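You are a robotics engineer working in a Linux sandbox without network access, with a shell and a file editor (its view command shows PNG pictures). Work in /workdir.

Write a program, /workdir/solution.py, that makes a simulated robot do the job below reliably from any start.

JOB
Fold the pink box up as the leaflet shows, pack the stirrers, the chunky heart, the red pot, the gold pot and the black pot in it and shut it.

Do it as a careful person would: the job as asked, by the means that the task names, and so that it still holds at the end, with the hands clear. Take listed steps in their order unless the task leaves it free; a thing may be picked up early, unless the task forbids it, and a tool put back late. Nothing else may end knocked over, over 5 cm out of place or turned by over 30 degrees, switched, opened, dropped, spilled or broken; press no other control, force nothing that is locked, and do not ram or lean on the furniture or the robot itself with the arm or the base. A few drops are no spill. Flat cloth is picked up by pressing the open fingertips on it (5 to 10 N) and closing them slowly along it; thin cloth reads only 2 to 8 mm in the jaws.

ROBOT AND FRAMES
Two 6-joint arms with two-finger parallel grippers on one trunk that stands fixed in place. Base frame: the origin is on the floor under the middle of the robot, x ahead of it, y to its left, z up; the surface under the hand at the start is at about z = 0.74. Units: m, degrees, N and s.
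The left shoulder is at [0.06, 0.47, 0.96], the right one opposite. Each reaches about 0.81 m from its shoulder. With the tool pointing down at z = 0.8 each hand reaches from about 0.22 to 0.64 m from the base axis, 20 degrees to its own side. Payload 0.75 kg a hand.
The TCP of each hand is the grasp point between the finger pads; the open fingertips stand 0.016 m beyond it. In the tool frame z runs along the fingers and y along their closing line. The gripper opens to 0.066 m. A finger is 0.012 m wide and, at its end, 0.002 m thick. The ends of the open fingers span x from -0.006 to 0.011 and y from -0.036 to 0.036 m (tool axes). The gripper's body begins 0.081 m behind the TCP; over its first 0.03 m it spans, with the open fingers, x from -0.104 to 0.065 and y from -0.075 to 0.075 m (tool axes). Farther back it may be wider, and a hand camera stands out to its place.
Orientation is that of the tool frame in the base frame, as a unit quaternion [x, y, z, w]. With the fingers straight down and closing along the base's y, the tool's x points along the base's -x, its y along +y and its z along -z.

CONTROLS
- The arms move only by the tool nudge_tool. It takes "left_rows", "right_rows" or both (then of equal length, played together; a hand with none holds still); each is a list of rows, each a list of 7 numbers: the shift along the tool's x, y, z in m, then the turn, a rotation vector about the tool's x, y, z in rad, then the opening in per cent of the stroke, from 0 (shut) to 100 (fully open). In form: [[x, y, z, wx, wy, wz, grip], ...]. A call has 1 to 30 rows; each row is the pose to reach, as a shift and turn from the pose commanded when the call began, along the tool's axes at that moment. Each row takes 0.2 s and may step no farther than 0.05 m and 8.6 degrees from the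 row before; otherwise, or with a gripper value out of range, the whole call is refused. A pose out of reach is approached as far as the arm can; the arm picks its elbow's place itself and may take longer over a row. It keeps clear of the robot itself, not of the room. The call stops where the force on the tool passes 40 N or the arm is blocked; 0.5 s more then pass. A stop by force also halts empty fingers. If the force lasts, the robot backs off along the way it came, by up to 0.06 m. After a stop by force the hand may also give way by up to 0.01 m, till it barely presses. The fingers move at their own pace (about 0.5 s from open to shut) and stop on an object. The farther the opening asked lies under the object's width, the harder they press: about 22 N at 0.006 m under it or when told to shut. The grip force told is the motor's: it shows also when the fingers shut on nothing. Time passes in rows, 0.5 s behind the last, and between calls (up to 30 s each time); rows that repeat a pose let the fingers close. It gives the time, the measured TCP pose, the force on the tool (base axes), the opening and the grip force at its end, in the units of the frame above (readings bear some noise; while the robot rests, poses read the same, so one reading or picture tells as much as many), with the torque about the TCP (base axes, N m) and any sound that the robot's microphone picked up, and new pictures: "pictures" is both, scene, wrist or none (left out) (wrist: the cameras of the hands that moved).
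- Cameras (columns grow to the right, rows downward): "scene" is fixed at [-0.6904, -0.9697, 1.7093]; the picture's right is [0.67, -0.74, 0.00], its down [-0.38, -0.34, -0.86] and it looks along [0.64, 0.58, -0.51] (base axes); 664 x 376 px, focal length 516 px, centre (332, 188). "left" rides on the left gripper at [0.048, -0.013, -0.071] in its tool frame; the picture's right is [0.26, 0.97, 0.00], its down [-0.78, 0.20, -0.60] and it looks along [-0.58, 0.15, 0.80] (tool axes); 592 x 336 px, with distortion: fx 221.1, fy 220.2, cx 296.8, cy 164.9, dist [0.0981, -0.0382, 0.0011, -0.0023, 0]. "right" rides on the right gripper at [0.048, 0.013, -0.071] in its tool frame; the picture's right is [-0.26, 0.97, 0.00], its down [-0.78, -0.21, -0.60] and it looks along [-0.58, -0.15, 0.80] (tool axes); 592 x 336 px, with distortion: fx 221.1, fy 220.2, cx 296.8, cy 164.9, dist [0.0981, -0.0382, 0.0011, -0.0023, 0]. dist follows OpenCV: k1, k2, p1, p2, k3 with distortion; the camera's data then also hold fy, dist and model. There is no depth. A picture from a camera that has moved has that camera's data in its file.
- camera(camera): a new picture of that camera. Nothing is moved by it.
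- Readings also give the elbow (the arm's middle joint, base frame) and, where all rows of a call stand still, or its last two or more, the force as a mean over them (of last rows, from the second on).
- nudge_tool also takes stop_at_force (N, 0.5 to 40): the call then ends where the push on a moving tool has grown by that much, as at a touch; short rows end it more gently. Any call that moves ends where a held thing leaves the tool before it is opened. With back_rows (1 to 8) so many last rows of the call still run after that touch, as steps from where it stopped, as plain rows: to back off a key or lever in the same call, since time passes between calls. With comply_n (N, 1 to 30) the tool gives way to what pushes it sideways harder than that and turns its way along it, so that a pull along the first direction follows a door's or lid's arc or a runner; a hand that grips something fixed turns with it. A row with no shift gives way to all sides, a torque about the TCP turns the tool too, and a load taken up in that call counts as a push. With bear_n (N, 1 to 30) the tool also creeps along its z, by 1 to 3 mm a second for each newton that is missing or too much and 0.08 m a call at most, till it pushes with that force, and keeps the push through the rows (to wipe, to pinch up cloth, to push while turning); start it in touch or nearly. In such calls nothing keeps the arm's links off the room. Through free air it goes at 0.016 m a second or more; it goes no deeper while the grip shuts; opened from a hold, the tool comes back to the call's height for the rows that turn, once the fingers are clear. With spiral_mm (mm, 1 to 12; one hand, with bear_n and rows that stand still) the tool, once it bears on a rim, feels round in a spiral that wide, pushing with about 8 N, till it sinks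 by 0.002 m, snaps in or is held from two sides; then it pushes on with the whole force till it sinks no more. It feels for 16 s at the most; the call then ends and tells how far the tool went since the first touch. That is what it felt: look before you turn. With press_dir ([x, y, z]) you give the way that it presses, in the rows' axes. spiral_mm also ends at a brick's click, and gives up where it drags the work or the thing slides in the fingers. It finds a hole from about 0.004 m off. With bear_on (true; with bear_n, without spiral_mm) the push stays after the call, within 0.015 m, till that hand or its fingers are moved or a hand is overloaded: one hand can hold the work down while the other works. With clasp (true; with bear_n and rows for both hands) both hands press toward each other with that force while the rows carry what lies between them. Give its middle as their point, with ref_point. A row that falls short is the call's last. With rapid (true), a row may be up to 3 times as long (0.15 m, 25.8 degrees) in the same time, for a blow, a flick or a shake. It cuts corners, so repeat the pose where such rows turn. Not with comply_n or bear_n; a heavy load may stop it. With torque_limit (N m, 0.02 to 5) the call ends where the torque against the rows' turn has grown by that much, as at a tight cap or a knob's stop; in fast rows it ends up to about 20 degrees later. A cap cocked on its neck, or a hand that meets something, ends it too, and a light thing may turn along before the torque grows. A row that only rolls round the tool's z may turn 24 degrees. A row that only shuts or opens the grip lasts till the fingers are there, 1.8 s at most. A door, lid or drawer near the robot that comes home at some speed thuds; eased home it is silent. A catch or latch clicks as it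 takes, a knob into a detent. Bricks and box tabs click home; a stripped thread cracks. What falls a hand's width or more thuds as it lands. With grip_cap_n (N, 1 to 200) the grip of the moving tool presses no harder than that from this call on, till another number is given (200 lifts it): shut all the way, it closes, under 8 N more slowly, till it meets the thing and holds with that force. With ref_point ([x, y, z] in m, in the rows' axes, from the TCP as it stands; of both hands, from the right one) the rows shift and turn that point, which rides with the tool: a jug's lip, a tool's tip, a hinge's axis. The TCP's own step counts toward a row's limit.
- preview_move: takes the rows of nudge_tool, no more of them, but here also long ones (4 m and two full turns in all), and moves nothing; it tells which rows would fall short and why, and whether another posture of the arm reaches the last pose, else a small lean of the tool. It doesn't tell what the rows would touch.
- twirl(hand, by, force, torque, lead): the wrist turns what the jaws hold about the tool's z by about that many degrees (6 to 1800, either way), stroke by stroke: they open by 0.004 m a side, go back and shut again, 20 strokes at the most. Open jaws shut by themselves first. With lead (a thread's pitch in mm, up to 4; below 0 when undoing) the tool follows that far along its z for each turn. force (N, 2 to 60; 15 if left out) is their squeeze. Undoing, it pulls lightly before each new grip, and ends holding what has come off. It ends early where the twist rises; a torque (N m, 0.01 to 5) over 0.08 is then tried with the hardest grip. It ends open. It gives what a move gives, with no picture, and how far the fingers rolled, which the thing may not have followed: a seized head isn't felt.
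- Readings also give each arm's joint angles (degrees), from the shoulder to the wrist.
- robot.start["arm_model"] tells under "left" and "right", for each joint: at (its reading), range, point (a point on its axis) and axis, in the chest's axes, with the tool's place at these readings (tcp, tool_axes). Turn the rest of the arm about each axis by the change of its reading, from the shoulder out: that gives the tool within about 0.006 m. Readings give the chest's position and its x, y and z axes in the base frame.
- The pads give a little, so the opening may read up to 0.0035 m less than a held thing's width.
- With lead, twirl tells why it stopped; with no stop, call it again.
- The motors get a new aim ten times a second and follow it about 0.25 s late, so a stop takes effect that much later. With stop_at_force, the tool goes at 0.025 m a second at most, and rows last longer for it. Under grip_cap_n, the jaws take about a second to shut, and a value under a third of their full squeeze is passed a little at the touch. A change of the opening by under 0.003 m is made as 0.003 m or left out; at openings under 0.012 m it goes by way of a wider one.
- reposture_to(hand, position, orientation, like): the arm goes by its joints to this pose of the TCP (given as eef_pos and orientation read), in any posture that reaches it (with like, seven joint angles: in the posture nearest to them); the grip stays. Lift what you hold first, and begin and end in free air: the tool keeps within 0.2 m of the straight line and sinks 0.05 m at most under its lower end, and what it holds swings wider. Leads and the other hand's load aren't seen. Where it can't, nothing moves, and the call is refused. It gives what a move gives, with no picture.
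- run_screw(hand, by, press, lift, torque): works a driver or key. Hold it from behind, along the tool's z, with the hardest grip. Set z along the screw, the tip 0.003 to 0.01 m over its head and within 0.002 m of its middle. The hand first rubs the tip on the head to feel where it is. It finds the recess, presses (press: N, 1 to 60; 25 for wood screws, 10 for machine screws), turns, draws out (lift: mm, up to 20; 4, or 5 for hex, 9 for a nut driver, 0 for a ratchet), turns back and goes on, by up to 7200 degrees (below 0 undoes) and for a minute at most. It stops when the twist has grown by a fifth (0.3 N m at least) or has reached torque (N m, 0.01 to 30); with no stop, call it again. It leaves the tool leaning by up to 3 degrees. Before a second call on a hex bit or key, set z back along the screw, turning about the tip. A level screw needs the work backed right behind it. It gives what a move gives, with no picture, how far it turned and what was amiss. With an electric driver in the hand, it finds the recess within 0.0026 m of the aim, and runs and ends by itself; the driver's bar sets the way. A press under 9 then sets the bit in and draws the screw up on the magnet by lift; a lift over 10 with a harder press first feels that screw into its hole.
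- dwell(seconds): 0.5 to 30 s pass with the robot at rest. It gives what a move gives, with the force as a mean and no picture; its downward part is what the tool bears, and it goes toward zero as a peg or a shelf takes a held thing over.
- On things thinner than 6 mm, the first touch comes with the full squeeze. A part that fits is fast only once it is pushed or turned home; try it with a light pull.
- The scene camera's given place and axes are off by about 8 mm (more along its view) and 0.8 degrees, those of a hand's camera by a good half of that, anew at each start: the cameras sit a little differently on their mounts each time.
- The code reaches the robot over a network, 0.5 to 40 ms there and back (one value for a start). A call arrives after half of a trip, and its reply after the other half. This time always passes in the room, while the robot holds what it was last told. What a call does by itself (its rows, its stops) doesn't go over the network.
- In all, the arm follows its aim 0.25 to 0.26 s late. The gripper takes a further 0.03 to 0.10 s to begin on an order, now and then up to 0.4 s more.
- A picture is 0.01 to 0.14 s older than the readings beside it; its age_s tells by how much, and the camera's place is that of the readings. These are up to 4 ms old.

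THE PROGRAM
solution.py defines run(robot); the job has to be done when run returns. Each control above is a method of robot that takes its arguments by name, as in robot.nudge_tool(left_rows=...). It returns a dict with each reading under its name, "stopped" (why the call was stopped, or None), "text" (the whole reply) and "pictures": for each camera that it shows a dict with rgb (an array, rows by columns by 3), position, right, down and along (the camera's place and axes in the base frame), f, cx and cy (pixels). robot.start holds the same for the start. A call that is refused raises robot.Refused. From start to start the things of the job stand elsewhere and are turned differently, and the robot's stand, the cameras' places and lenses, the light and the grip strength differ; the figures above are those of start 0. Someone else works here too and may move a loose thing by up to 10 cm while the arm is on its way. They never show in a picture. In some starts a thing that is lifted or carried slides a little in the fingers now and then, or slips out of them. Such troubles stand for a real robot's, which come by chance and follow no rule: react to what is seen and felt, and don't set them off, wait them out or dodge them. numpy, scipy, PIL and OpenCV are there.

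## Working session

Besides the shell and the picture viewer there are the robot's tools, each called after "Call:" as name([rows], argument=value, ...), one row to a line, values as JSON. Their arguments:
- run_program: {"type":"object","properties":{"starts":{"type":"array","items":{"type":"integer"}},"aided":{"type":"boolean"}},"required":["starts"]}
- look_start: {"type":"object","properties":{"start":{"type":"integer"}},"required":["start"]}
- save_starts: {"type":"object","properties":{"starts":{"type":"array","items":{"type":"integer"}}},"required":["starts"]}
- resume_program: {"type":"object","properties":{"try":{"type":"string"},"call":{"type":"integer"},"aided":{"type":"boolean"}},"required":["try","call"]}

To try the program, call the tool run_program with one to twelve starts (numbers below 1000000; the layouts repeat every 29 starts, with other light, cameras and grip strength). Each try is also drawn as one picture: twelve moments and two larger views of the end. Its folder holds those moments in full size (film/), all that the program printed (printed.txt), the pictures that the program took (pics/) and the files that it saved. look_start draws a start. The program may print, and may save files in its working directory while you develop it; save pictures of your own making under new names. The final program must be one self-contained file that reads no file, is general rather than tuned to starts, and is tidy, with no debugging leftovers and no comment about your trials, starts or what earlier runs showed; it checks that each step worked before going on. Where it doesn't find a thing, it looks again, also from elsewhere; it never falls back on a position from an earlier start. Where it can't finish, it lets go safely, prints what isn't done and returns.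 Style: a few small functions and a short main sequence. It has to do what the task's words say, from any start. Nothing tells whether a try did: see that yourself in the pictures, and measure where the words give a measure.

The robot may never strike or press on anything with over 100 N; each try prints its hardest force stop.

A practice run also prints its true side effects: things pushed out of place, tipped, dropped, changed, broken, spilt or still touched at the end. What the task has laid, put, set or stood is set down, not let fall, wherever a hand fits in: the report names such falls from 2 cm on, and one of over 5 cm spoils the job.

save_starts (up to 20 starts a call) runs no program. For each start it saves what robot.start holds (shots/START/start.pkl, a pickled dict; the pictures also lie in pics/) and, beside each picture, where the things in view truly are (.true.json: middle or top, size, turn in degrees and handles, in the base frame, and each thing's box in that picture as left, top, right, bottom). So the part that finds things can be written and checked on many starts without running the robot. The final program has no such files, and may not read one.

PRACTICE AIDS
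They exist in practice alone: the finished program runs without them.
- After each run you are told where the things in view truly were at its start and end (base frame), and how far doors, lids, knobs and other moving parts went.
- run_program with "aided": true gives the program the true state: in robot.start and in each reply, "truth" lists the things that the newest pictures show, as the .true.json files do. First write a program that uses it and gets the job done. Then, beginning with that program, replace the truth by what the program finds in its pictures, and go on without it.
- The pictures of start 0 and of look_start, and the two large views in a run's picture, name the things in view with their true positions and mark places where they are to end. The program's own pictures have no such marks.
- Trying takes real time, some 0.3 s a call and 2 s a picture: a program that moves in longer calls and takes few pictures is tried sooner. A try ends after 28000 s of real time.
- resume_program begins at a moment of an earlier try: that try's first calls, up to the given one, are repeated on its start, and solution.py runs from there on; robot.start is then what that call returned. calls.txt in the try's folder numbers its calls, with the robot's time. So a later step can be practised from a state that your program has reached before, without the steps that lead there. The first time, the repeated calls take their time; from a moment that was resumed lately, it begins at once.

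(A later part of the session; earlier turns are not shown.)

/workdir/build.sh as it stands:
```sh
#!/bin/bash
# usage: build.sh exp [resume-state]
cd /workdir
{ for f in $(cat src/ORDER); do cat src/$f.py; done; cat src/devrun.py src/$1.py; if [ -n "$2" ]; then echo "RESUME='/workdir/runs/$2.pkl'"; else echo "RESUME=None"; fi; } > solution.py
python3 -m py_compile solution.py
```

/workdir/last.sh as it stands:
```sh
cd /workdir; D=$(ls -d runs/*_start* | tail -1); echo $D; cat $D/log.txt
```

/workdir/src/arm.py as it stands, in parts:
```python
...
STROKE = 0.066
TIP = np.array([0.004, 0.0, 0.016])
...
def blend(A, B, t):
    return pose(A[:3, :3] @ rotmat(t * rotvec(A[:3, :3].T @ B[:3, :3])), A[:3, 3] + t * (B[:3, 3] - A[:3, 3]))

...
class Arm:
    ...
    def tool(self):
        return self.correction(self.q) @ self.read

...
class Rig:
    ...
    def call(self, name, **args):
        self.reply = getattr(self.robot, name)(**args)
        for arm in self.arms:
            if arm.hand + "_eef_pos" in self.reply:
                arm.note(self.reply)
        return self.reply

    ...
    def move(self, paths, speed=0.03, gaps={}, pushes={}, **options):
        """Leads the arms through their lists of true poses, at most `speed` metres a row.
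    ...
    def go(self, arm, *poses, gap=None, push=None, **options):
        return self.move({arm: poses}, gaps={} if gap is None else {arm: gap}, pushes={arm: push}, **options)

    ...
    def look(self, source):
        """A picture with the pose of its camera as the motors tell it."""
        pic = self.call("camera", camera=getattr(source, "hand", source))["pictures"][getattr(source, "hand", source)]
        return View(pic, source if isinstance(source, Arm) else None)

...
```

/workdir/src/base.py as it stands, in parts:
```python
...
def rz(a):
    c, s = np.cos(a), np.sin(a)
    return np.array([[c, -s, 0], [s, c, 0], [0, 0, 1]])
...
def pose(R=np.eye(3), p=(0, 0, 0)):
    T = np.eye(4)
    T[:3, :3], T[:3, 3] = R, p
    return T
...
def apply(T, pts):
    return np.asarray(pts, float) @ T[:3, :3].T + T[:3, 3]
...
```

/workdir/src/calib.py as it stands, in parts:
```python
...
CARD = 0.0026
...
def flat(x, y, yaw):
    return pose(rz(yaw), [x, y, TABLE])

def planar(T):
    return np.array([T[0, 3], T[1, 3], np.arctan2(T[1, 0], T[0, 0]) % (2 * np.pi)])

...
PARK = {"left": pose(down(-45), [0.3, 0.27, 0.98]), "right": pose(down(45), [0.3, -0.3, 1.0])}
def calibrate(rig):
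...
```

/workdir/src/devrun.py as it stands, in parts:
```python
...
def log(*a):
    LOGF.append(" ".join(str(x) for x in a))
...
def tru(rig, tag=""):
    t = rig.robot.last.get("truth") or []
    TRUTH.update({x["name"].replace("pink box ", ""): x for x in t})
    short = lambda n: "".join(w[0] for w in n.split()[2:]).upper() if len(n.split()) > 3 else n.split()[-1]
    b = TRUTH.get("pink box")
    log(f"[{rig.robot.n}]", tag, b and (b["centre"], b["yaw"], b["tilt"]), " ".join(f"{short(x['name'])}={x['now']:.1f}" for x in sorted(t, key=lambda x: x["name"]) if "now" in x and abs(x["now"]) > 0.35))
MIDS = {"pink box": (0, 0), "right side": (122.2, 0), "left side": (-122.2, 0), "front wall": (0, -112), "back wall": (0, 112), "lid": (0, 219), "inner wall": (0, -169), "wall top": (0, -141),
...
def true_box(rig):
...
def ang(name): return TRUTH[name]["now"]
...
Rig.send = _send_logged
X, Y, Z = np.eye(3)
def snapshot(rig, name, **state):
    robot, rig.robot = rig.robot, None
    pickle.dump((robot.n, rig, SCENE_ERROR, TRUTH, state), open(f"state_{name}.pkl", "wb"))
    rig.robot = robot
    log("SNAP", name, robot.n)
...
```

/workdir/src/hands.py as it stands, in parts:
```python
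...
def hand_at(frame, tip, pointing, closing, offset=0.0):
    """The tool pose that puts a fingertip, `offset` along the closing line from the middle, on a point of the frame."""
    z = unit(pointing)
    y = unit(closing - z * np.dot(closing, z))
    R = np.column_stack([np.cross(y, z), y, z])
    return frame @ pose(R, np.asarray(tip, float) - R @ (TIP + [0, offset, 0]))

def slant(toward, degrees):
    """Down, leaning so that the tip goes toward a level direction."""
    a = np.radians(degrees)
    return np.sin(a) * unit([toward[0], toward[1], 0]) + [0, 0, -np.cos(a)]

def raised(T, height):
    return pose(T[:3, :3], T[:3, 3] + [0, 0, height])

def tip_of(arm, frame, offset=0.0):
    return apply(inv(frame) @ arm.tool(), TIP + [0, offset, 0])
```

View /workdir/tmp/m.png

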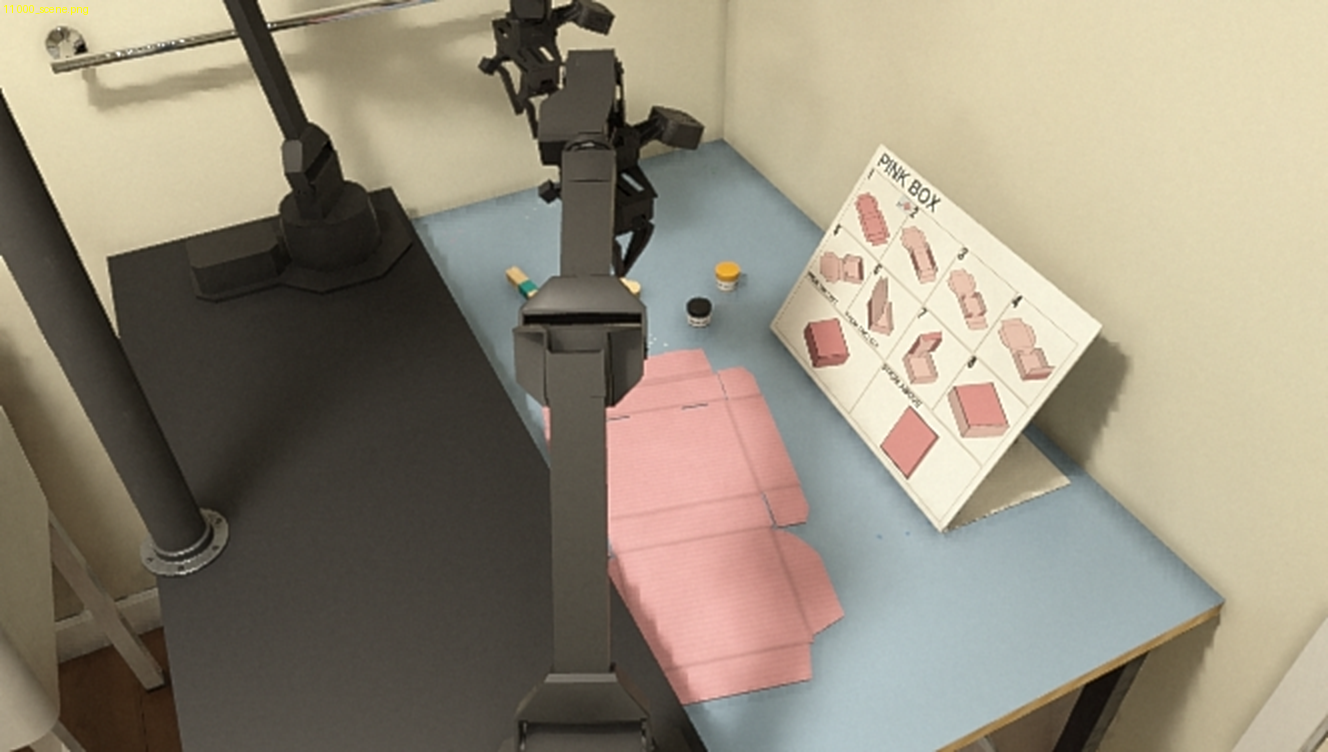

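View /workdir/tmp/m2.png

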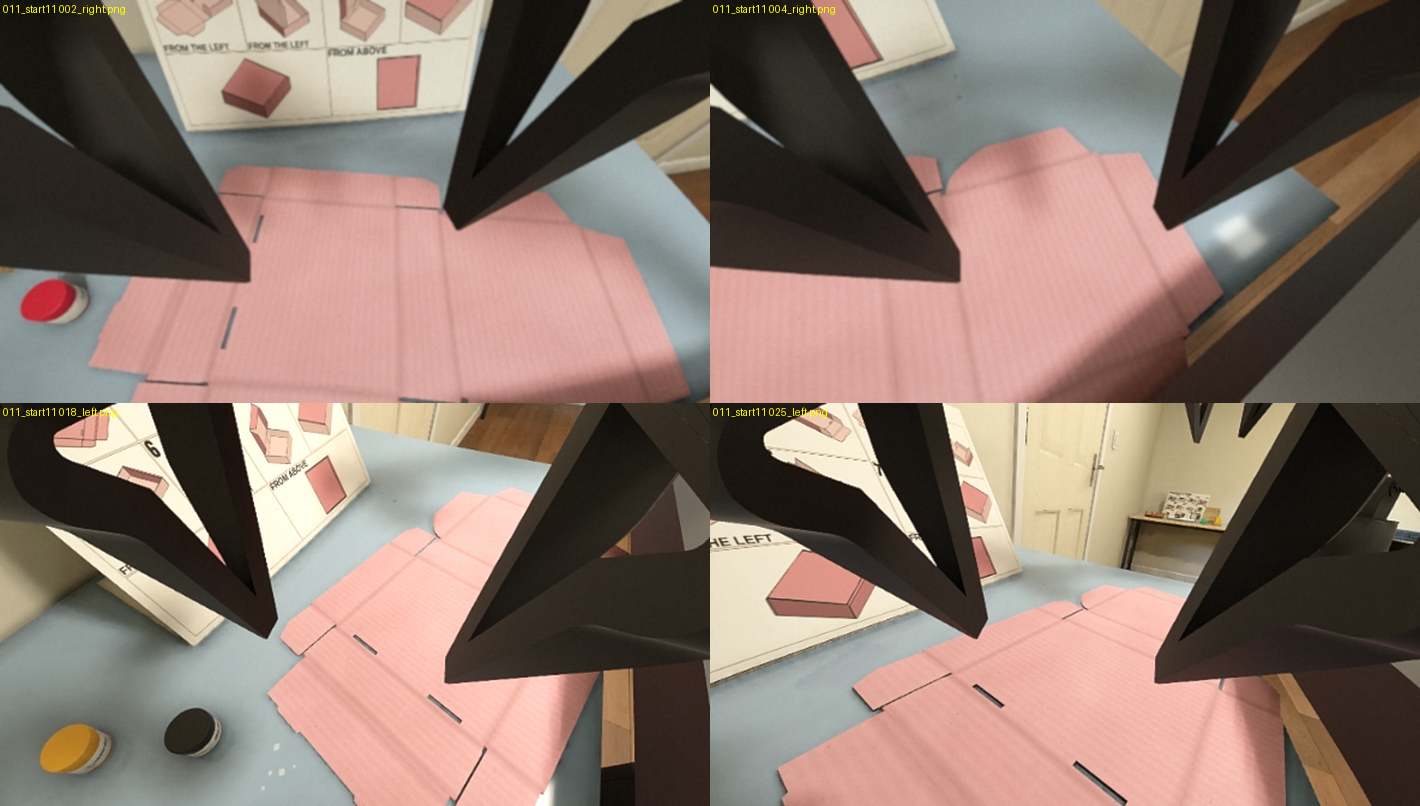

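```bash
cd /workdir && cat runs/016_start11/log.txt | cut -c1-190
```

```text
[26]  ([0.345, -0.037, 0.741], 166.0, 0) 
[29] press B[-152.8   -0.1    0.9] A[-86.9  -0.    3.4] gap 0.066 0.1 [13.3 10.7 30.6] -0.42 ([0.345, -0.037, 0.741], 166.0, 0) 
--- 15
[30] shut B[-149.1   -0.4    1.1] A[-89.   -0.2   3.5] gap 0.0602 15.3 [-1.5 -1.7 29.6] -0.50 ([0.347, -0.038, 0.741], 166.0, 0) 
[31] lean 15 B[-146.4    1.    18.4] A[-89.3  -0.    3.8] gap 0.059 14.9 [10.6  9.7 21.6] -0.76 ([0.347, -0.038, 0.741], 166.0, 0) LS=19.0
[32] dwell B[-146.3    1.2   18.4] A[-89.2   0.1   3.8] gap 0.059 14.5 [10.4  7.4 21.7] -0.79 ([0.347, -0.038, 0.741], 166.0, 0) LS=19.0
[33] open B[-150.7    1.6   20.1] A[-88.4   0.3   4. ] gap 0.0643 0.1 [12.6  9.4 21.2] -0.51 ([0.346, -0.038, 0.741], 166.0, 0) LS=4.7
[34] back B[-154.4    0.7    1.3] A[-88.6   0.1   3.6] gap 0.0658 0.0 [-10.3 -10.3  26.8] -0.39 ([0.346, -0.038, 0.741], 166.0, 0) LS=4.7
--- 17
[35] shut B[-150.2    0.6    1.1] A[-91.6   0.3   3.5] gap 0.0587 14.8 [-3.1 -2.8 28.1] -0.13 ([0.348, -0.038, 0.741], 166.0, 0) LS=4.5
[36] lean 17 B[-143.1    2.7   17.9] A[-96.9   1.9   4. ] gap 0.0483 14.3 [13.3 10.4 21. ] -0.55 ([0.344, -0.038, 0.741], 165.0, 0) FW=0.4 LS=22.6
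[37] dwell B[-143.     3.    17.7] A[-96.9   2.2   3.9] gap 0.0481 16.2 [10.9  9.7 20.1] -0.29 ([0.343, -0.038, 0.741], 165.0, 0) FW=0.4 LS=22.4
[38] open B[-154.1    4.3   22.3] A[-92.9   2.8   4. ] gap 0.0638 0.0 [11.6  8.7 21.4] -0.42 ([0.34, -0.037, 0.741], 165.0, 0) FW=0.4 LS=7.7
[39] back B[-158.1    3.7    1.4] A[-92.5   2.9   3.6] gap 0.0656 0.1 [ -9.8 -11.5  27.5] -0.64 ([0.34, -0.037, 0.741], 165.0, 0) FW=0.4 LS=7.7
--- 20
[40] shut B[-145.6    2.4    0.9] A[-97.    2.    3.1] gap 0.0486 15.6 [-0.8 -2.7 29.7] -0.55 ([0.344, -0.038, 0.742], 165.0, 0) LS=7.6
[41] lean 20 B[-141.1    3.8   19.8] A[-95.9   2.6   4.1] gap 0.0479 16.5 [ 5.5  2.7 20.3] -0.47 ([0.343, -0.037, 0.741], 165.0, 0) LS=29.5
[42] dwell B[-141.     3.9   19.9] A[-95.8   2.8   4.1] gap 0.0479 15.6 [ 6.   2.  20.4] -0.48 ([0.343, -0.037, 0.741], 165.0, 0) LS=29.6
[43] open B[-152.2    5.3   25.3] A[-92.3   3.6   4. ] gap 0.0636 0.1 [ 7.9  3.9 21.1] -0.40 ([0.34, -0.037, 0.741], 165.0, 0) FW=0.6 LS=11.0
[44] back B[-157.9    3.9    1.1] A[-92.1   3.3   3.6] gap 0.0658 0.1 [-12.  -11.8  29.7] 0.18 ([0.339, -0.037, 0.741], 165.0, 0) FW=0.6 LS=11.0
--- 24
[45] shut B[-145.8    2.8    1.2] A[-97.6   2.6   3.5] gap 0.0483 14.2 [-1.3 -2.  29.8] -0.51 ([0.345, -0.038, 0.742], 165.0, 0) FW=0.6 LS=10.9
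[46] lean 24 B[-140.7    4.1   22.6] A[-97.    3.    4.2] gap 0.0474 14.3 [12.9 10.3 20.2] -0.61 ([0.344, -0.037, 0.741], 164.0, 0) FW=0.6 LS=36.7
[47] dwell B[-140.4    4.3   22.6] A[-96.9   3.1   4.2] gap 0.0473 14.6 [12.4 10.1 20.8] -0.58 ([0.344, -0.037, 0.741], 164.0, 0) FW=0.6 LS=36.9
[48] open B[-151.7    5.2   29.3] A[-93.5   3.3   4. ] gap 0.0634 0.0 [ 7.3  2.2 22.2] -0.42 ([0.341, -0.037, 0.741], 164.0, 0) FW=0.6 LS=15.2
[49] back B[-159.     4.1    1.3] A[-93.5   3.    3.6] gap 0.0656 0.1 [-10.1 -11.1  28.8] -0.63 ([0.341, -0.037, 0.741], 164.0, 0) FW=0.6 LS=15.2
--- 28
[50] shut B[-144.     3.1    1.1] A[-97.5   2.8   3.4] gap 0.0466 15.1 [-6.  -7.  29.5] -0.54 ([0.345, -0.038, 0.742], 164.0, 0) FW=0.6 LS=15.1
[51] lean 28 B[-138.1    3.4   24.4] A[-97.5   2.5   4. ] gap 0.0454 13.7 [11.4 10.1 21.8] -0.60 ([0.345, -0.037, 0.741], 164.0, 0) FW=0.6 LS=45.3
[52] dwell B[-137.8    3.6   24.7] A[-97.4   2.6   4. ] gap 0.0454 16.1 [ 9.4  7.2 22.3] -0.55 ([0.345, -0.037, 0.741], 164.0, 0) FW=0.6 LS=45.6
[53] open B[-151.     5.    33.2] A[-95.1   3.1   3.9] gap 0.0631 0.0 [ 7.7  3.  23.5] -0.22 ([0.343, -0.037, 0.741], 164.0, 0) FW=0.9 LS=20.6
[54] back B[-160.1    3.9    1.4] A[-94.6   2.8   3.6] gap 0.0655 0.0 [-8.5 -9.  26.3] -0.56 ([0.342, -0.037, 0.741], 164.0, 0) FW=0.8 LS=20.6
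--- 33
[55] shut B[-142.4    2.8    1.1] A[-97.7   2.5   3.4] gap 0.0447 15.4 [-12.9 -12.6  29.8] -0.52 ([0.345, -0.039, 0.741], 165.0, 0) FW=0.7 LS=20.6
[56] lean 33 B[-134.4    2.8   27.1] A[-98.    1.6   4.6] gap 0.0428 15.7 [10.4 10.1 20.5] -0.48 ([0.345, -0.038, 0.741], 165.0, 0) FW=0.6 LS=55.9
[57] dwell B[-134.4    2.9   27. ] A[-97.9   1.7   4.6] gap 0.0428 15.3 [ 9.6  9.2 20.9] -0.44 ([0.345, -0.038, 0.741], 165.0, 0) FW=0.6 LS=56.0
[58] open B[-148.4    4.6   37.5] A[-95.3   2.2   4.3] gap 0.0627 0.1 [10.1  3.5 23.9] -0.39 ([0.343, -0.038, 0.741], 165.0, 0) FW=0.9 LS=27.6
[59] back B[-160.     3.2    1.2] A[-94.6   2.1   3.3] gap 0.0655 0.1 [ -8.1 -11.5  27.6] -0.62 ([0.343, -0.038, 0.741], 165.0, 0) FW=0.9 LS=27.6
SNAP up 59
real 50 cpu 0
```

```bash
cd /workdir && cat > src/e11.py <<'E'
def experiment(rig, box=None):
    L,R=rig.arms
    B=box
    def show(tag):
        g=R.gap/2
        tru(rig,f"{tag} B{(tip_of(R,B,-g)*1e3).round(1)[[0,2]]} A{(tip_of(R,B,g)*1e3).round(1)[[0,2]]} gap {R.gap} {rig.reply['right_gripper_force']} Fz {R.force[2]}")
    def P(x,z,lean,g=0.06): return hand_at(B,[x,0.0,z],slant(X,-lean),X,g/2)
    x=-0.0875
    for top in (38,42,45,45):
        log('---',top)
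        rig.go(R,R.aim,R.aim,R.aim,gap=0.0,grip_cap_n=200);show('shut')
        g=R.gap
        for lean in (top/2,top):
            rig.go(R,P(-0.094,CARD,lean,g),speed=0.006);show(f'lean {lean}')
        rig.call('dwell',seconds=4);show('dwell')
        rig.go(R,P(-0.090,CARD,top,0.066),gap=0.066);show('open')
        rig.go(R,P(-0.088,CARD,0,0.066),speed=0.01);show('back')
        if ang('left side')>70: break
E
./build.sh e11 016_start11/state_up
```

```text
(no output)
```

Call:
resume_program(try="016_start11", call=59, aided=true)

```text
start 11: the program ran to its end; ended at 131 s after 6 calls; force stops 1, the hardest at 40 N; side effects: kit box is still touched; picture: runs/020_start11/film.png
truly, at the start (base frame, m): pink box middle [0.345, -0.037, 0.741], turned 166.0 degrees; stirrers middle [0.307, 0.361, 0.748], turned 99.0 degrees; pink box inside top [0.344, -0.039, 0.743], turned 166.0 degrees; chunky heart middle [0.427, 0.291, 0.749], turned -54.0 degrees; red pot middle [0.362, 0.205, 0.755], turned 173.0 degrees; gold pot middle [0.585, 0.246, 0.755], turned 53.0 degrees; black pot middle [0.507, 0.189, 0.755], turned -34.0 degrees; pink box right side middle [0.226, -0.008, 0.741], turned to 0.0 degrees (shut 90.0, open 0.0); pink box right front ear middle [0.254, 0.101, 0.741], turned to -0.0 degrees (shut 90.0, open 0.0); pink box front wall middle [0.372, 0.072, 0.741], turned to -0.0 degrees (shut 90.0, open 0.0); pink box right back ear middle [0.199, -0.116, 0.741], turned to 0.0 degrees (shut 90.0, open 0.0); pink box back wall middle [0.318, -0.146, 0.741], turned to -0.0 degrees (shut 90.0, open 0.0); pink box wall top middle [0.379, 0.1, 0.741], turned to -0.0 degrees (shut 90.0, open 0.0); pink box inner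 wall middle [0.386, 0.127, 0.741], turned to -0.0 degrees (shut 90.0, open 0.0); pink box left side middle [0.463, -0.067, 0.741], turned to 0.0 degrees (shut 90.0, open 0.0); pink box left front ear middle [0.49, 0.042, 0.741], turned to -0.0 degrees (shut 90.0, open 0.0)
truly, at the end (base frame, m): pink box middle [0.355, -0.04, 0.741], turned 166.0 degrees; stirrers middle [0.307, 0.361, 0.748], turned 99.0 degrees; chunky heart middle [0.427, 0.291, 0.749], turned -54.0 degrees; red pot middle [0.362, 0.205, 0.755], turned 173.0 degrees; gold pot middle [0.585, 0.246, 0.755], turned 53.0 degrees; black pot middle [0.507, 0.189, 0.755], turned -34.0 degrees; pink box left side middle [0.456, -0.067, 0.766], turned to 71.4 degrees (shut 90.0, open 0.0); pink box left front ear middle [0.484, 0.042, 0.766], turned to -0.0 degrees (shut 90.0, open 0.0); pink box left back ear middle [0.428, -0.175, 0.766], turned to 0.1 degrees (shut 90.0, open 0.0); pink box front wall middle [0.383, 0.068, 0.742], turned to 0.5 degrees (shut 90.0, open 0.0); pink box back wall middle [0.327, -0.149, 0.741], turned to 0.1 degrees (shut 90.0, open 0.0); pink box wall top middle [0.39, 0.096, 0.742], turned to -0.2 degrees (shut 90.0, open 0.0); pink box inner wall middle [0.397, 0.124, 0.742], turned to -0.1 degrees (shut 90.0, open 0.0); box leaflet middle [0.677, -0.088, 0.873], turned -92.0 degrees; pink box left lid wing middle [0.407, -0.284, 0.742], turned to 0.3 degrees (shut 90.0, open 0.0); pink box right side middle [0.237, -0.01, 0.742], turned to 0.2 degrees (shut 90.0, open 0.0)
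truly, parts that move: pink box right side turns from 90 (shut) to 0 (open) degrees: 0 at the start, 0 to 0.2 on the way, 0.2 at the end; pink box right front ear turns from 90 (shut) to 0 (open) degrees: -0 at the start, -0 to 0.4 on the way, 0.4 at the end; pink box front wall turns from 90 (shut) to 0 (open) degrees: -0 at the start, -0 to 0.9 on the way, 0.5 at the end; pink box right back ear turns from 90 (shut) to 0 (open) degrees: 0 at the start, 0 to 0 on the way, 0 at the end; pink box back wall turns from 90 (shut) to 0 (open) degrees: -0 at the start, -0 to 0.1 on the way, 0.1 at the end; pink box wall top turns from 90 (shut) to 0 (open) degrees: -0 at the start, -0.2 to -0 on the way, -0.2 at the end; pink box inner wall turns from 90 (shut) to 0 (open) degrees: -0 at the start, -0.1 to -0 on the way, -0.1 at the end; pink box left side turns from 90 (shut) to 0 (open) degrees: 0 at the start, 0 to 125.8 on the way, 71.4 at the end
```

```bash
cd /workdir && ./last.sh | cut -c1-170
```

```text
runs/020_start11
--- 38
STOP 60 stopped in row 1 (right hand): the force on the tool passed its limit at 40 N (the readings are from after the stop); the commanded pose is now the me
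[60] shut B[-152.6    1.5] A[-96.8   4. ] gap 0.0558 0.1 Fz 0.7 ([0.346, -0.04, 0.741], 166.0, 0) FW=0.5 LS=27.9
[61] lean 19.0 B[-111.    15.1] A[-109.1   14.5] gap 0.002 27.3 Fz 17.7 ([0.362, -0.039, 0.741], 166.0, 0) FW=0.4 LS=106.5
[62] lean 38 B[-106.8   13.6] A[-105.2   12.5] gap 0.002 26.8 Fz 11.9 ([0.362, -0.039, 0.741], 166.0, 0) FW=0.4 LS=125.1 RFE=0.4
[63] dwell B[-106.6   13.5] A[-105.1   12.3] gap 0.0019 26.6 Fz 12.2 ([0.362, -0.04, 0.741], 165.0, 0) FW=0.4 LS=125.8 RFE=0.4
[64] open B[-145.    42.6] A[-94.    4.7] gap 0.0636 0.1 Fz 16.2 ([0.355, -0.04, 0.741], 165.0, 0) FW=0.5 LS=71.4
[65] back B[-159.5    4.2] A[-93.9   3.6] gap 0.0656 0.1 Fz 19.1 ([0.355, -0.04, 0.741], 166.0, 0) FW=0.5 LS=71.4
real 8 cpu 0
```

```bash
cd /workdir && cat > src/fold.py <<'E'

# ---------------------------------------------------------------- folding
X, Y, Z = np.eye(3)

def hinge_frame(box, x, y, inward):
    """A frame on a crease of the flat blank whose x axis points from the flap to the panel that carries it."""
    return box @ pose(rz(np.arctan2(inward[1], inward[0])), [x, y, 0])

def drag(rig, box, goal, spots):
    """Slides the box over the table under the pressing fingertips; spots maps an arm to its pose in the box's frame."""
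    rig.move({arm: [raised(box @ T, 0.09), raised(box @ T, 0.012)] for arm, T in spots.items()})
    rig.move({arm: [box @ T] for arm, T in spots.items()}, speed=0.006)
    rig.move({arm: [box @ T] * 2 for arm, T in spots.items()}, pushes={arm: [0, 0, -10] for arm in spots})
    rig.move({arm: [blend(box, goal, t) @ T for t in np.linspace(0.2, 1, 5)] + [goal @ T] for arm, T in spots.items()}, speed=0.012)
    rig.move({arm: [goal @ T] * 2 for arm, T in spots.items()}, pushes={arm: [0, 0, 0] for arm in spots})
    rig.move({arm: [raised(goal @ T, 0.09)] for arm, T in spots.items()})

def crease(rig, arm, frame, side, width, strokes, top):
    """Raises a flat flap between the fingers, one of which stands on the panel beside the crease."""
    def at(inside, lean, gap, height=CARD):
        return hand_at(frame, [inside, 0, height], slant(X, -lean), side * X, side * gap / 2)
    def show(tag):
        g = side * arm.gap / 2
        tru(rig, f"{tag} B{(tip_of(arm,frame,-g)*1e3).round(1)[[0,2]]} A{(tip_of(arm,frame,g)*1e3).round(1)[[0,2]]} gap {arm.gap} {rig.reply[arm.hand+'_gripper_force']} F {arm.force}")
    inside = (STROKE - width) * 0.55
    rig.go(arm, at(inside, -2.5, STROKE, 0.09), at(inside, -2.5, STROKE, 0.014), gap=STROKE)
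    rig.go(arm, at(inside, -2.5, STROKE), speed=0.006)
    for cap, lean, press in strokes:
        rig.press(arm, [0, 0, -press]); show("press")
        rig.go(arm, arm.aim, arm.aim, arm.aim, gap=0.03, grip_cap_n=cap); show("shut")
        rig.go(arm, at(inside, lean, STROKE), speed=0.006, push=[0, 0, -press - 5]); show("lean")
        rig.call("dwell", seconds=5)
        rig.go(arm, arm.aim, gap=STROKE, push=[0, 0, -12])
        rig.go(arm, at(inside, -1.5, STROKE), speed=0.012); show("back")
    rig.go(arm, at(inside, 10, 0.05), at(inside / 2, 20, 0.03), at(0.002, 25, 0.003), gap=[0.04, 0.02, 0.0], speed=0.006, grip_cap_n=200); show("pinch")
    rig.go(arm, at(0.002, top - 90, 0.003), speed=0.008, push=[0, 0, -8]); show("top")
    rig.call("dwell", seconds=9); show("held")
    rig.go(arm, at(0.004, 20, 0.03), at(0.015, 0, 0.05, 0.01), gap=[0.03, 0.05], speed=0.012, push=[0, 0, 0])
    rig.go(arm, raised(arm.aim, 0.09), gap=STROKE); show("done")
E
echo "base cam arm calib hands fold" > src/ORDER
cat > src/e12.py <<'E'
def locate(rig):
    rig.look("scene"); return true_box(rig)
def experiment(rig, box=None):
    L,R=rig.arms
    if box is None:
        box=calibrate(rig); rig.go(L,L.aim); snapshot(rig,'cal',box=box)
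    rig.move({L:[L.aim],R:[R.aim]},gaps={L:0.002,R:0.002})
    goal=flat(0.345,-0.2,np.pi)
    spots={L:hand_at(np.eye(4),[0,-0.165,CARD],slant([-0.4,1],20),X),R:hand_at(np.eye(4),[0,0.15,CARD],-Z,X)}
    drag(rig,box,goal,spots); rig.go(L,PARK['left'])
    box=locate(rig); tru(rig,f'dragged {planar(box)}')
    snapshot(rig,'drag',box=box)
    crease(rig,R,hinge_frame(box,-0.0965,0.02,X),1,0.0512,[(16,17,25),(17,25,23),(20,31,20)],134)
    box=locate(rig); tru(rig,f'far {planar(box)}')
    snapshot(rig,'far',box=box)
E
sed -i 's/^X, Y, Z = np.eye(3)$//' src/devrun.py
./build.sh e12 011_start11/state_cal
```

```text
(no output)
```

Call:
resume_program(try="011_start11", call=25, aided=true)

```text
start 11: the program ran to its end; ended at 132 s after 35 calls; force stops 0; side effects: none; picture: runs/021_start11/film.png
truly, at the start (base frame, m): pink box middle [0.345, -0.037, 0.741], turned 166.0 degrees; stirrers middle [0.307, 0.361, 0.748], turned 99.0 degrees; pink box inside top [0.344, -0.039, 0.743], turned 166.0 degrees; chunky heart middle [0.427, 0.291, 0.749], turned -54.0 degrees; red pot middle [0.362, 0.205, 0.755], turned 173.0 degrees; gold pot middle [0.585, 0.246, 0.755], turned 53.0 degrees; black pot middle [0.507, 0.189, 0.755], turned -34.0 degrees; pink box right side middle [0.226, -0.008, 0.741], turned to 0.0 degrees (shut 90.0, open 0.0); pink box right front ear middle [0.254, 0.101, 0.741], turned to -0.0 degrees (shut 90.0, open 0.0); pink box front wall middle [0.372, 0.072, 0.741], turned to -0.0 degrees (shut 90.0, open 0.0); pink box right back ear middle [0.199, -0.116, 0.741], turned to 0.0 degrees (shut 90.0, open 0.0); pink box back wall middle [0.318, -0.146, 0.741], turned to -0.0 degrees (shut 90.0, open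 0.0); pink box wall top middle [0.379, 0.1, 0.741], turned to -0.0 degrees (shut 90.0, open 0.0); pink box inner wall middle [0.386, 0.127, 0.741], turned to -0.0 degrees (shut 90.0, open 0.0); pink box left side middle [0.463, -0.067, 0.741], turned to 0.0 degrees (shut 90.0, open 0.0); pink box left front ear middle [0.49, 0.042, 0.741], turned to -0.0 degrees (shut 90.0, open 0.0)
truly, at the end (base frame, m): pink box middle [0.337, -0.18, 0.742], turned 173.0 degrees; stirrers middle [0.307, 0.361, 0.748], turned 99.0 degrees; pink box inside top [0.337, -0.182, 0.743], turned 173.0 degrees; chunky heart middle [0.427, 0.291, 0.749], turned -54.0 degrees; red pot middle [0.362, 0.205, 0.755], turned 173.0 degrees; gold pot middle [0.585, 0.246, 0.755], turned 53.0 degrees; black pot middle [0.507, 0.189, 0.755], turned -34.0 degrees; pink box left side middle [0.458, -0.195, 0.744], turned to 5.2 degrees (shut 90.0, open 0.0); pink box left back ear middle [0.444, -0.306, 0.744], turned to 0.4 degrees (shut 90.0, open 0.0); pink box left front ear middle [0.472, -0.084, 0.744], turned to 0.7 degrees (shut 90.0, open 0.0); pink box back wall middle [0.323, -0.291, 0.742], turned to -0.0 degrees (shut 90.0, open 0.0); pink box front wall middle [0.351, -0.069, 0.742], turned to 0.3 degrees (shut 90.0, open 0.0); pink box wall top middle [0.355, -0.04, 0.742], turned to -0.1 degrees (shut 90.0, open 0.0); pink box left lid wing middle [0.42, -0.415, 0.742], turned to 0.5 degrees (shut 90.0, open 0.0); pink box inner wall middle [0.358, -0.012, 0.742], turned to 0.0 degrees (shut 90.0, open 0.0); box leaflet middle [0.677, -0.088, 0.873], turned -92.0 degrees
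truly, parts that move: pink box right side turns from 90 (shut) to 0 (open) degrees: 0 at the start, 0 to 0.2 on the way, 0.2 at the end; pink box right front ear turns from 90 (shut) to 0 (open) degrees: -0 at the start, -0 to -0 on the way, 0 at the end; pink box front wall turns from 90 (shut) to 0 (open) degrees: -0 at the start, -0 to 0.7 on the way, 0.3 at the end; pink box right back ear turns from 90 (shut) to 0 (open) degrees: 0 at the start, 0 to 0.1 on the way, 0.1 at the end; pink box back wall turns from 90 (shut) to 0 (open) degrees: -0 at the start, -0.1 to 0.7 on the way, -0 at the end; pink box wall top turns from 90 (shut) to 0 (open) degrees: -0 at the start, -0.3 to -0 on the way, -0.1 at the end; pink box inner wall turns from 90 (shut) to 0 (open) degrees: -0 at the start, -0 to 0.3 on the way, 0 at the end; pink box left side turns from 90 (shut) to 0 (open) degrees: 0 at the start, 0 to 21.6 on the way, 5.2 at the end
```

```bash
cd /workdir && ./last.sh | cut -c1-170
```

```text
runs/021_start11
[34] dragged [ 0.3514 -0.1826  3.0519] ([0.351, -0.183, 0.742], 175.0, 0) LLW=0.4 LF=0.5 RLW=0.4
SNAP drag 34
[37] press B[-58.1   0.9] A[7.4 3.4] gap 0.0656 0.1 F [ 6.6  4.1 28.1] ([0.351, -0.183, 0.741], 175.0, 0) LLW=0.4
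[38] shut B[-53.7   1. ] A[5.5 3.5] gap 0.0593 14.7 F [ 2.8  1.  28.4] ([0.353, -0.183, 0.741], 175.0, 0) LLW=0.4
[39] lean B[-50.  20.] A[5.7 3.8] gap 0.058 13.6 F [13.4  9.4 21.4] ([0.353, -0.183, 0.741], 175.0, 0) LLW=0.4 LS=21.6
[42] back B[-55.9   0.9] A[10.1  3.6] gap 0.066 0.2 F [-13.5  -8.5  18.8] ([0.337, -0.183, 0.742], 174.0, 0) LLW=0.4 LS=4.7
[43] press B[-56.1   0.9] A[9.9 3.5] gap 0.066 0.0 F [-14.3  -8.7  28.3] ([0.337, -0.183, 0.742], 174.0, 0) LLW=0.4 LS=4.7
[44] shut B[-43.9   1. ] A[2.5 3.1] gap 0.0464 15.6 F [-1.8 -0.1 30.1] ([0.344, -0.182, 0.745], 174.0, 2) BW=0.7 LLW=0.4 LS=2.2
[45] lean B[-29.   16.9] A[-0.   4.2] gap 0.0316 0.0 F [ 5.1  5.3 18.4] ([0.346, -0.183, 0.742], 173.0, 0) LLW=0.4 LS=3.2
[48] back B[-56.2   1.4] A[9.8 3.5] gap 0.066 0.0 F [-11.1  -7.7  18.3] ([0.337, -0.182, 0.742], 173.0, 0) LLW=0.4 LS=4.0
[49] press B[-56.2   0.9] A[9.7 3.5] gap 0.066 0.0 F [-9.9 -6.1 25.6] ([0.337, -0.182, 0.743], 173.0, 1) BW=0.4 LLW=0.4 LS=3.2
[50] shut B[-44.6   1.2] A[1.8 3.3] gap 0.0464 18.0 F [-7.6 -3.8 26.4] ([0.345, -0.179, 0.745], 172.0, 2) BW=0.7 FW=0.4 LLW=0.4 LS=2.2
[51] lean B[-27.1  18.5] A[-2.3  4.5] gap 0.0284 0.0 F [ 8.3  5.8 11.6] ([0.346, -0.18, 0.742], 172.0, 1) FW=0.5 LBE=0.4 LFE=0.4 LLW=0.4 LS=0.9
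[54] back B[-58.4   1.8] A[7.5 3.5] gap 0.066 0.0 F [-9.2 -4.9 17.2] ([0.337, -0.179, 0.744], 172.0, 1) BW=0.4 FW=0.6 LBE=0.4 LFE=0.7 LLW=0.5 LS=1.6
[55] pinch B[-3.9  4.3] A[-3.9  4.3] gap 0.0 21.7 F [10.   4.1  6.3] ([0.35, -0.181, 0.741], 171.0, 0) LBE=0.4 LFE=0.6 LLW=0.5 LS=3.7
[56] top B[-3.4  4.4] A[-3.4  4.4] gap 0.0 21.1 F [ 4.2  0.7 12.8] ([0.349, -0.181, 0.742], 171.0, 0) LBE=0.4 LFE=0.6 LLW=0.5 LS=2.7
[57] held B[-3.   4.3] A[-3.   4.3] gap 0.0 21.5 F [ 3.9  0.4 12.2] ([0.349, -0.181, 0.742], 171.0, 0) LBE=0.4 LFE=0.6 LLW=0.5 LS=2.7
[59] done B[-42.9  97.5] A[22.7 97.7] gap 0.0656 0.2 F [-1.2 -0.6 -5.3] ([0.337, -0.18, 0.742], 173.0, 0) LBE=0.4 LFE=0.7 LLW=0.5 LS=5.2
[60] far [ 0.337  -0.1799  3.016 ] ([0.337, -0.18, 0.742], 173.0, 0) LBE=0.4 LFE=0.7 LLW=0.5 LS=5.2
SNAP far 60
real 52 cpu 1
```

```bash
cd /workdir && cat > hist.py <<'E'
import pickle,sys,glob,numpy as np
d=sorted(glob.glob('runs/*_start*'))[-1] if len(sys.argv)<4 else sys.argv[3]
a,b=int(sys.argv[1]),int(sys.argv[2])
for n,name,r in pickle.load(open(d+'/hist.pkl','rb')):
    if a<=n<=b and 'right_eef_pos' in r:
        t={x['name']:x for x in r.get('truth',[])}; B=t.get('pink box',{})
        print(n,name[:5],r['time'],*[f"{h[0]} {r[h+'_eef_pos']} g{r[h+'_finger_gap']} {r[h+'_gripper_force']} F{r[h+'_contact_force']}" for h in ('left','right')],B.get('centre'),B.get('yaw'))
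E
python3 hist.py 26 42
```

```text
26 nudge 39.7 l [0.3014, 0.2672, 0.9805] g0.0024 0.0 F[3.9, -4.0, -0.1] r [0.2963, -0.2968, 1.0011] g0.0014 0.0 F[-0.2, 0.3, -0.1] [0.345, -0.037, 0.741] 166.0
27 nudge 44.6 l [0.3848, 0.134, 0.7699] g0.0024 0.0 F[0.9, -0.1, 3.4] r [0.3109, -0.1831, 0.7715] g0.0014 0.1 F[1.5, 1.3, 2.9] [0.345, -0.037, 0.741] 166.0
28 nudge 45.8 l [0.3838, 0.1343, 0.7595] g0.0027 0.7 F[-8.9, 8.5, 11.4] r [0.3105, -0.1841, 0.7587] g0.0014 0.1 F[-1.9, -3.1, 6.0] [0.345, -0.038, 0.742] 166.0
29 nudge 46.8 l [0.3841, 0.1339, 0.7592] g0.0026 0.5 F[-5.6, 8.1, 18.8] r [0.3108, -0.1841, 0.7585] g0.0014 0.0 F[1.5, -1.1, 18.1] [0.345, -0.038, 0.741] 166.0
30 nudge 50.5 l [0.3621, -0.0134, 0.7589] g0.002 0.0 F[-2.3, 14.1, 17.1] r [0.3414, -0.347, 0.7592] g0.0015 0.3 F[1.9, 4.6, 4.7] [0.353, -0.18, 0.741] 174.0
31 nudge 51.5 l [0.3442, -0.0277, 0.7598] g0.0024 0.0 F[-5.1, 10.0, 2.6] r [0.3416, -0.3497, 0.7593] g0.0014 0.0 F[1.4, 2.1, -1.9] [0.351, -0.183, 0.741] 175.0
32 nudge 52.6 l [0.3424, -0.0287, 0.8439] g0.0024 0.0 F[0.8, 0.5, -5.8] r [0.3414, -0.3498, 0.8479] g0.0014 0.1 F[-2.6, 0.9, -6.2] [0.351, -0.183, 0.742] 175.0
33 nudge 57.4 l [0.3004, 0.2665, 0.9807] g0.0024 0.0 F[6.7, -7.8, 1.1] r [0.3421, -0.3496, 0.8493] g0.0014 0.1 F[-0.6, 1.7, -5.5] [0.351, -0.183, 0.742] 175.0
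35 nudge 59.9 l [0.2997, 0.2677, 0.9801] g0.0024 0.0 F[5.0, -5.5, 0.7] r [0.4714, -0.2147, 0.7708] g0.0658 0.0 F[1.6, -0.6, 2.5] [0.351, -0.183, 0.742] 175.0
36 nudge 60.8 l [0.2996, 0.2678, 0.9801] g0.0024 0.0 F[5.4, -5.7, 1.5] r [0.4713, -0.2146, 0.7584] g0.0658 0.1 F[2.8, 0.8, 3.7] [0.351, -0.183, 0.742] 175.0
37 nudge 61.8 l [0.2996, 0.2679, 0.9801] g0.0024 0.1 F[5.2, -5.0, -0.5] r [0.4713, -0.2151, 0.7577] g0.0656 0.1 F[6.6, 4.1, 28.1] [0.351, -0.183, 0.741] 175.0
38 nudge 67.7 l [0.2995, 0.2686, 0.9801] g0.0024 0.0 F[3.6, -4.9, 0.5] r [0.4701, -0.2149, 0.7578] g0.0593 14.7 F[2.8, 1.0, 28.4] [0.353, -0.183, 0.741] 175.0
39 nudge 69.8 l [0.2995, 0.2687, 0.9802] g0.0024 0.1 F[4.3, -4.3, -0.2] r [0.4637, -0.2175, 0.7654] g0.058 13.6 F[13.4, 9.4, 21.4] [0.353, -0.183, 0.741] 175.0
40 dwell 75.3 l [0.2994, 0.2691, 0.9802] g0.0024 0.0 F[2.9, -3.4, -0.9] r [0.4575, -0.2204, 0.7614] g0.0284 0.0 F[3.2, 1.9, 20.9] [0.35, -0.183, 0.742] 174.0
41 nudge 76.5 l [0.2994, 0.2691, 0.9804] g0.0024 0.2 F[1.7, -3.1, -0.6] r [0.4625, -0.2222, 0.767] g0.0653 0.1 F[0.5, -2.0, 9.4] [0.338, -0.183, 0.741] 174.0
42 nudge 78.1 l [0.2994, 0.2691, 0.9804] g0.0024 0.1 F[2.2, -3.7, -0.6] r [0.4684, -0.219, 0.7577] g0.066 0.2 F[-13.5, -8.5, 18.8] [0.337, -0.183, 0.742] 174.0
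```

```bash
cd /workdir && cat > src/fold.py <<'E'

# ---------------------------------------------------------------- folding
X, Y, Z = np.eye(3)

def hinge_frame(box, x, y, inward):
    """A frame on a crease of the flat blank whose x axis points from the flap to the panel that carries it."""
    return box @ pose(rz(np.arctan2(inward[1], inward[0])), [x, y, 0])

def shifted(T, shift):
    return pose(T[:3, :3], T[:3, 3] + shift)

def level_miss(arm, T):
    """How far the fingertips stand from where a pose has them, along the table."""
    return (apply(T, TIP) - apply(arm.tool(), TIP)) * [1, 1, 0]

def drag(rig, box, goal, spots):
    """Slides the box over the table under the pressing fingertips; spots maps an arm to its pose in the box's frame."""
    rig.move({arm: [raised(box @ T, 0.09), raised(box @ T, 0.012)] for arm, T in spots.items()})
    rig.move({arm: [box @ T] for arm, T in spots.items()}, speed=0.006)
    rig.move({arm: [box @ T] * 2 for arm, T in spots.items()}, pushes={arm: -7 * Z for arm in spots})
    rig.move({arm: [blend(box, goal, t) @ T for t in np.linspace(0.2, 1, 5)] for arm, T in spots.items()}, speed=0.012)
    for _ in range(4):
        misses = {arm: level_miss(arm, goal @ T) for arm, T in spots.items()}
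        log("drag miss", [(m * 1e3).round(1) for m in misses.values()], [a.force for a in spots])
        if max(np.linalg.norm(m) for m in misses.values()) < 0.003:
            break
        rig.move({arm: [shifted(arm.aim, 0.9 * m)] for arm, m in misses.items()}, speed=0.006)
    rig.move({arm: [shifted(arm.aim, -level_miss(arm, arm.aim))] for arm in spots}, speed=0.012)
    rig.move({arm: [arm.aim, raised(arm.aim, 0.09)] for arm in spots}, pushes={arm: 0 * Z for arm in spots})

def crease(rig, arm, frame, side, width, strokes, top):
    """Raises a flat flap between the fingers, one of which stands on the panel beside the crease."""
    def at(inside, lean, gap, height=CARD):
        return hand_at(frame, [inside, 0, height], slant(X, -lean), side * X, side * gap / 2)
    def show(tag):
        g = side * arm.gap / 2
        tru(rig, f"{tag} B{(tip_of(arm,frame,-g)*1e3).round(1)[[0,2]]} A{(tip_of(arm,frame,g)*1e3).round(1)} gap {arm.gap} {rig.reply[arm.hand+'_gripper_force']} F {arm.force}")
    inside, inward = (STROKE - width) * 0.55, frame[:3, 0]
    rig.go(arm, at(inside, -2.5, STROKE, 0.09), at(inside, -2.5, STROKE, 0.014), gap=STROKE)
    rig.go(arm, at(inside, -2.5, STROKE), speed=0.006)
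    for cap, lean, press in strokes:
        rig.press(arm, -press * Z); show("press")
        rig.go(arm, arm.aim, arm.aim, gap=0.03, grip_cap_n=cap); show("shut")
        rig.go(arm, at(inside, -2.5, arm.gap), speed=0.004, push=-press * Z + 0.4 * press * inward); show("in")
        rig.go(arm, at(inside + 0.004, lean, arm.gap), speed=0.006, push=arm.push - 4 * Z); show("lean")
        rig.call("dwell", seconds=2); show("held")
        rig.go(arm, at(inside, lean, STROKE), gap=STROKE, push=-press * Z); show("open")
        rig.go(arm, at(inside, -1.5, STROKE), speed=0.012, push=-12 * Z); show("back")
        frame = frame @ pose(p=(tip_of(arm, frame, side * arm.gap / 2) - inside * X) * [1, 1, 0])
    rig.go(arm, at(inside, 10, 0.05), at(inside / 2, 20, 0.03), at(0.002, 25, 0.003), gap=[0.04, 0.02, 0.0], speed=0.006, grip_cap_n=200); show("pinch")
    rig.go(arm, at(0.002, top - 90, 0.003), speed=0.008, push=[0, 0, -8]); show("top")
    rig.call("dwell", seconds=9); show("held")
    rig.go(arm, at(0.004, 20, 0.03), at(0.015, 0, 0.05, 0.01), gap=[0.03, 0.05], speed=0.012, push=[0, 0, 0])
    rig.go(arm, raised(arm.aim, 0.09), gap=STROKE); show("done")
E
sed -i 's/\[(16,17,25),(17,25,23),(20,31,20)\]/[(13,24,25),(14,32,23)]/' src/e12.py
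python3 - <<'E'
import re
s=open('/workdir/src/devrun.py').read()
s=s.replace('''b and (b["centre"], b["yaw"], b["tilt"])''','''b and f"({b['centre'][0]*1e3:.0f} {b['centre'][1]*1e3:.0f} {b['yaw']:.0f} t{b['tilt']})"''').replace('abs(x["now"]) > 0.35','abs(x["now"]) > 1.5').replace(":.1f}\" for x in sorted",":.0f}\" for x in sorted")
open('/workdir/src/devrun.py','w').write(s)
E
./build.sh e12 011_start11/state_cal
```

```text
(no output)
```

Call:
resume_program(try="011_start11", call=25, aided=true)

```text
start 11: the program ran to its end; ended at 114 s after 35 calls; force stops 1, the hardest at 40 N; side effects: none; picture: runs/022_start11/film.png
truly, at the start (base frame, m): pink box middle [0.345, -0.037, 0.741], turned 166.0 degrees; stirrers middle [0.307, 0.361, 0.748], turned 99.0 degrees; pink box inside top [0.344, -0.039, 0.743], turned 166.0 degrees; chunky heart middle [0.427, 0.291, 0.749], turned -54.0 degrees; red pot middle [0.362, 0.205, 0.755], turned 173.0 degrees; gold pot middle [0.585, 0.246, 0.755], turned 53.0 degrees; black pot middle [0.507, 0.189, 0.755], turned -34.0 degrees; pink box right side middle [0.226, -0.008, 0.741], turned to 0.0 degrees (shut 90.0, open 0.0); pink box right front ear middle [0.254, 0.101, 0.741], turned to -0.0 degrees (shut 90.0, open 0.0); pink box front wall middle [0.372, 0.072, 0.741], turned to -0.0 degrees (shut 90.0, open 0.0); pink box right back ear middle [0.199, -0.116, 0.741], turned to 0.0 degrees (shut 90.0, open 0.0); pink box back wall middle [0.318, -0.146, 0.741], turned to -0.0 degrees (shut 90.0, open 0.0); pink box wall top middle [0.379, 0.1, 0.741], turned to -0.0 degrees (shut 90.0, open 0.0); pink box inner wall middle [0.386, 0.127, 0.741], turned to -0.0 degrees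 (shut 90.0, open 0.0); pink box left side middle [0.463, -0.067, 0.741], turned to 0.0 degrees (shut 90.0, open 0.0); pink box left front ear middle [0.49, 0.042, 0.741], turned to -0.0 degrees (shut 90.0, open 0.0)
truly, at the end (base frame, m): pink box middle [0.317, -0.179, 0.741], turned 174.0 degrees; stirrers middle [0.307, 0.361, 0.748], turned 99.0 degrees; pink box inside top [0.317, -0.181, 0.743], turned 174.0 degrees; chunky heart middle [0.427, 0.291, 0.749], turned -54.0 degrees; red pot middle [0.362, 0.205, 0.755], turned 173.0 degrees; gold pot middle [0.585, 0.246, 0.755], turned 53.0 degrees; black pot middle [0.507, 0.189, 0.755], turned -34.0 degrees; pink box left side middle [0.439, -0.192, 0.741], turned to 0.0 degrees (shut 90.0, open 0.0); pink box left back ear middle [0.427, -0.303, 0.742], turned to 0.4 degrees (shut 90.0, open 0.0); pink box left front ear middle [0.45, -0.08, 0.742], turned to 0.7 degrees (shut 90.0, open 0.0); pink box back wall middle [0.305, -0.291, 0.741], turned to -0.0 degrees (shut 90.0, open 0.0); pink box front wall middle [0.329, -0.067, 0.742], turned to 0.1 degrees (shut 90.0, open 0.0); pink box wall top middle [0.332, -0.039, 0.742], turned to -0.2 degrees (shut 90.0, open 0.0); pink box left lid wing middle [0.405, -0.412, 0.742], turned to 0.5 degrees (shut 90.0, open 0.0); box leaflet middle [0.677, -0.088, 0.873], turned -92.0 degrees; pink box inner wall middle [0.335, -0.01, 0.742], turned to 0.2 degrees (shut 90.0, open 0.0)
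truly, parts that move: pink box right side turns from 90 (shut) to 0 (open) degrees: 0 at the start, 0 to 0 on the way, 0 at the end; pink box right front ear turns from 90 (shut) to 0 (open) degrees: -0 at the start, -0 to -0 on the way, 0 at the end; pink box front wall turns from 90 (shut) to 0 (open) degrees: -0 at the start, -0 to 0.5 on the way, 0.1 at the end; pink box right back ear turns from 90 (shut) to 0 (open) degrees: 0 at the start, 0 to 0.1 on the way, 0.1 at the end; pink box back wall turns from 90 (shut) to 0 (open) degrees: -0 at the start, -0.1 to 0.2 on the way, -0 at the end; pink box wall top turns from 90 (shut) to 0 (open) degrees: -0 at the start, -0.2 to -0 on the way, -0.2 at the end; pink box inner wall turns from 90 (shut) to 0 (open) degrees: -0 at the start, -0 to 0.3 on the way, 0.2 at the end; pink box left side turns from 90 (shut) to 0 (open) degrees: 0 at the start, 0 to 0.1 on the way, 0 at the end
```

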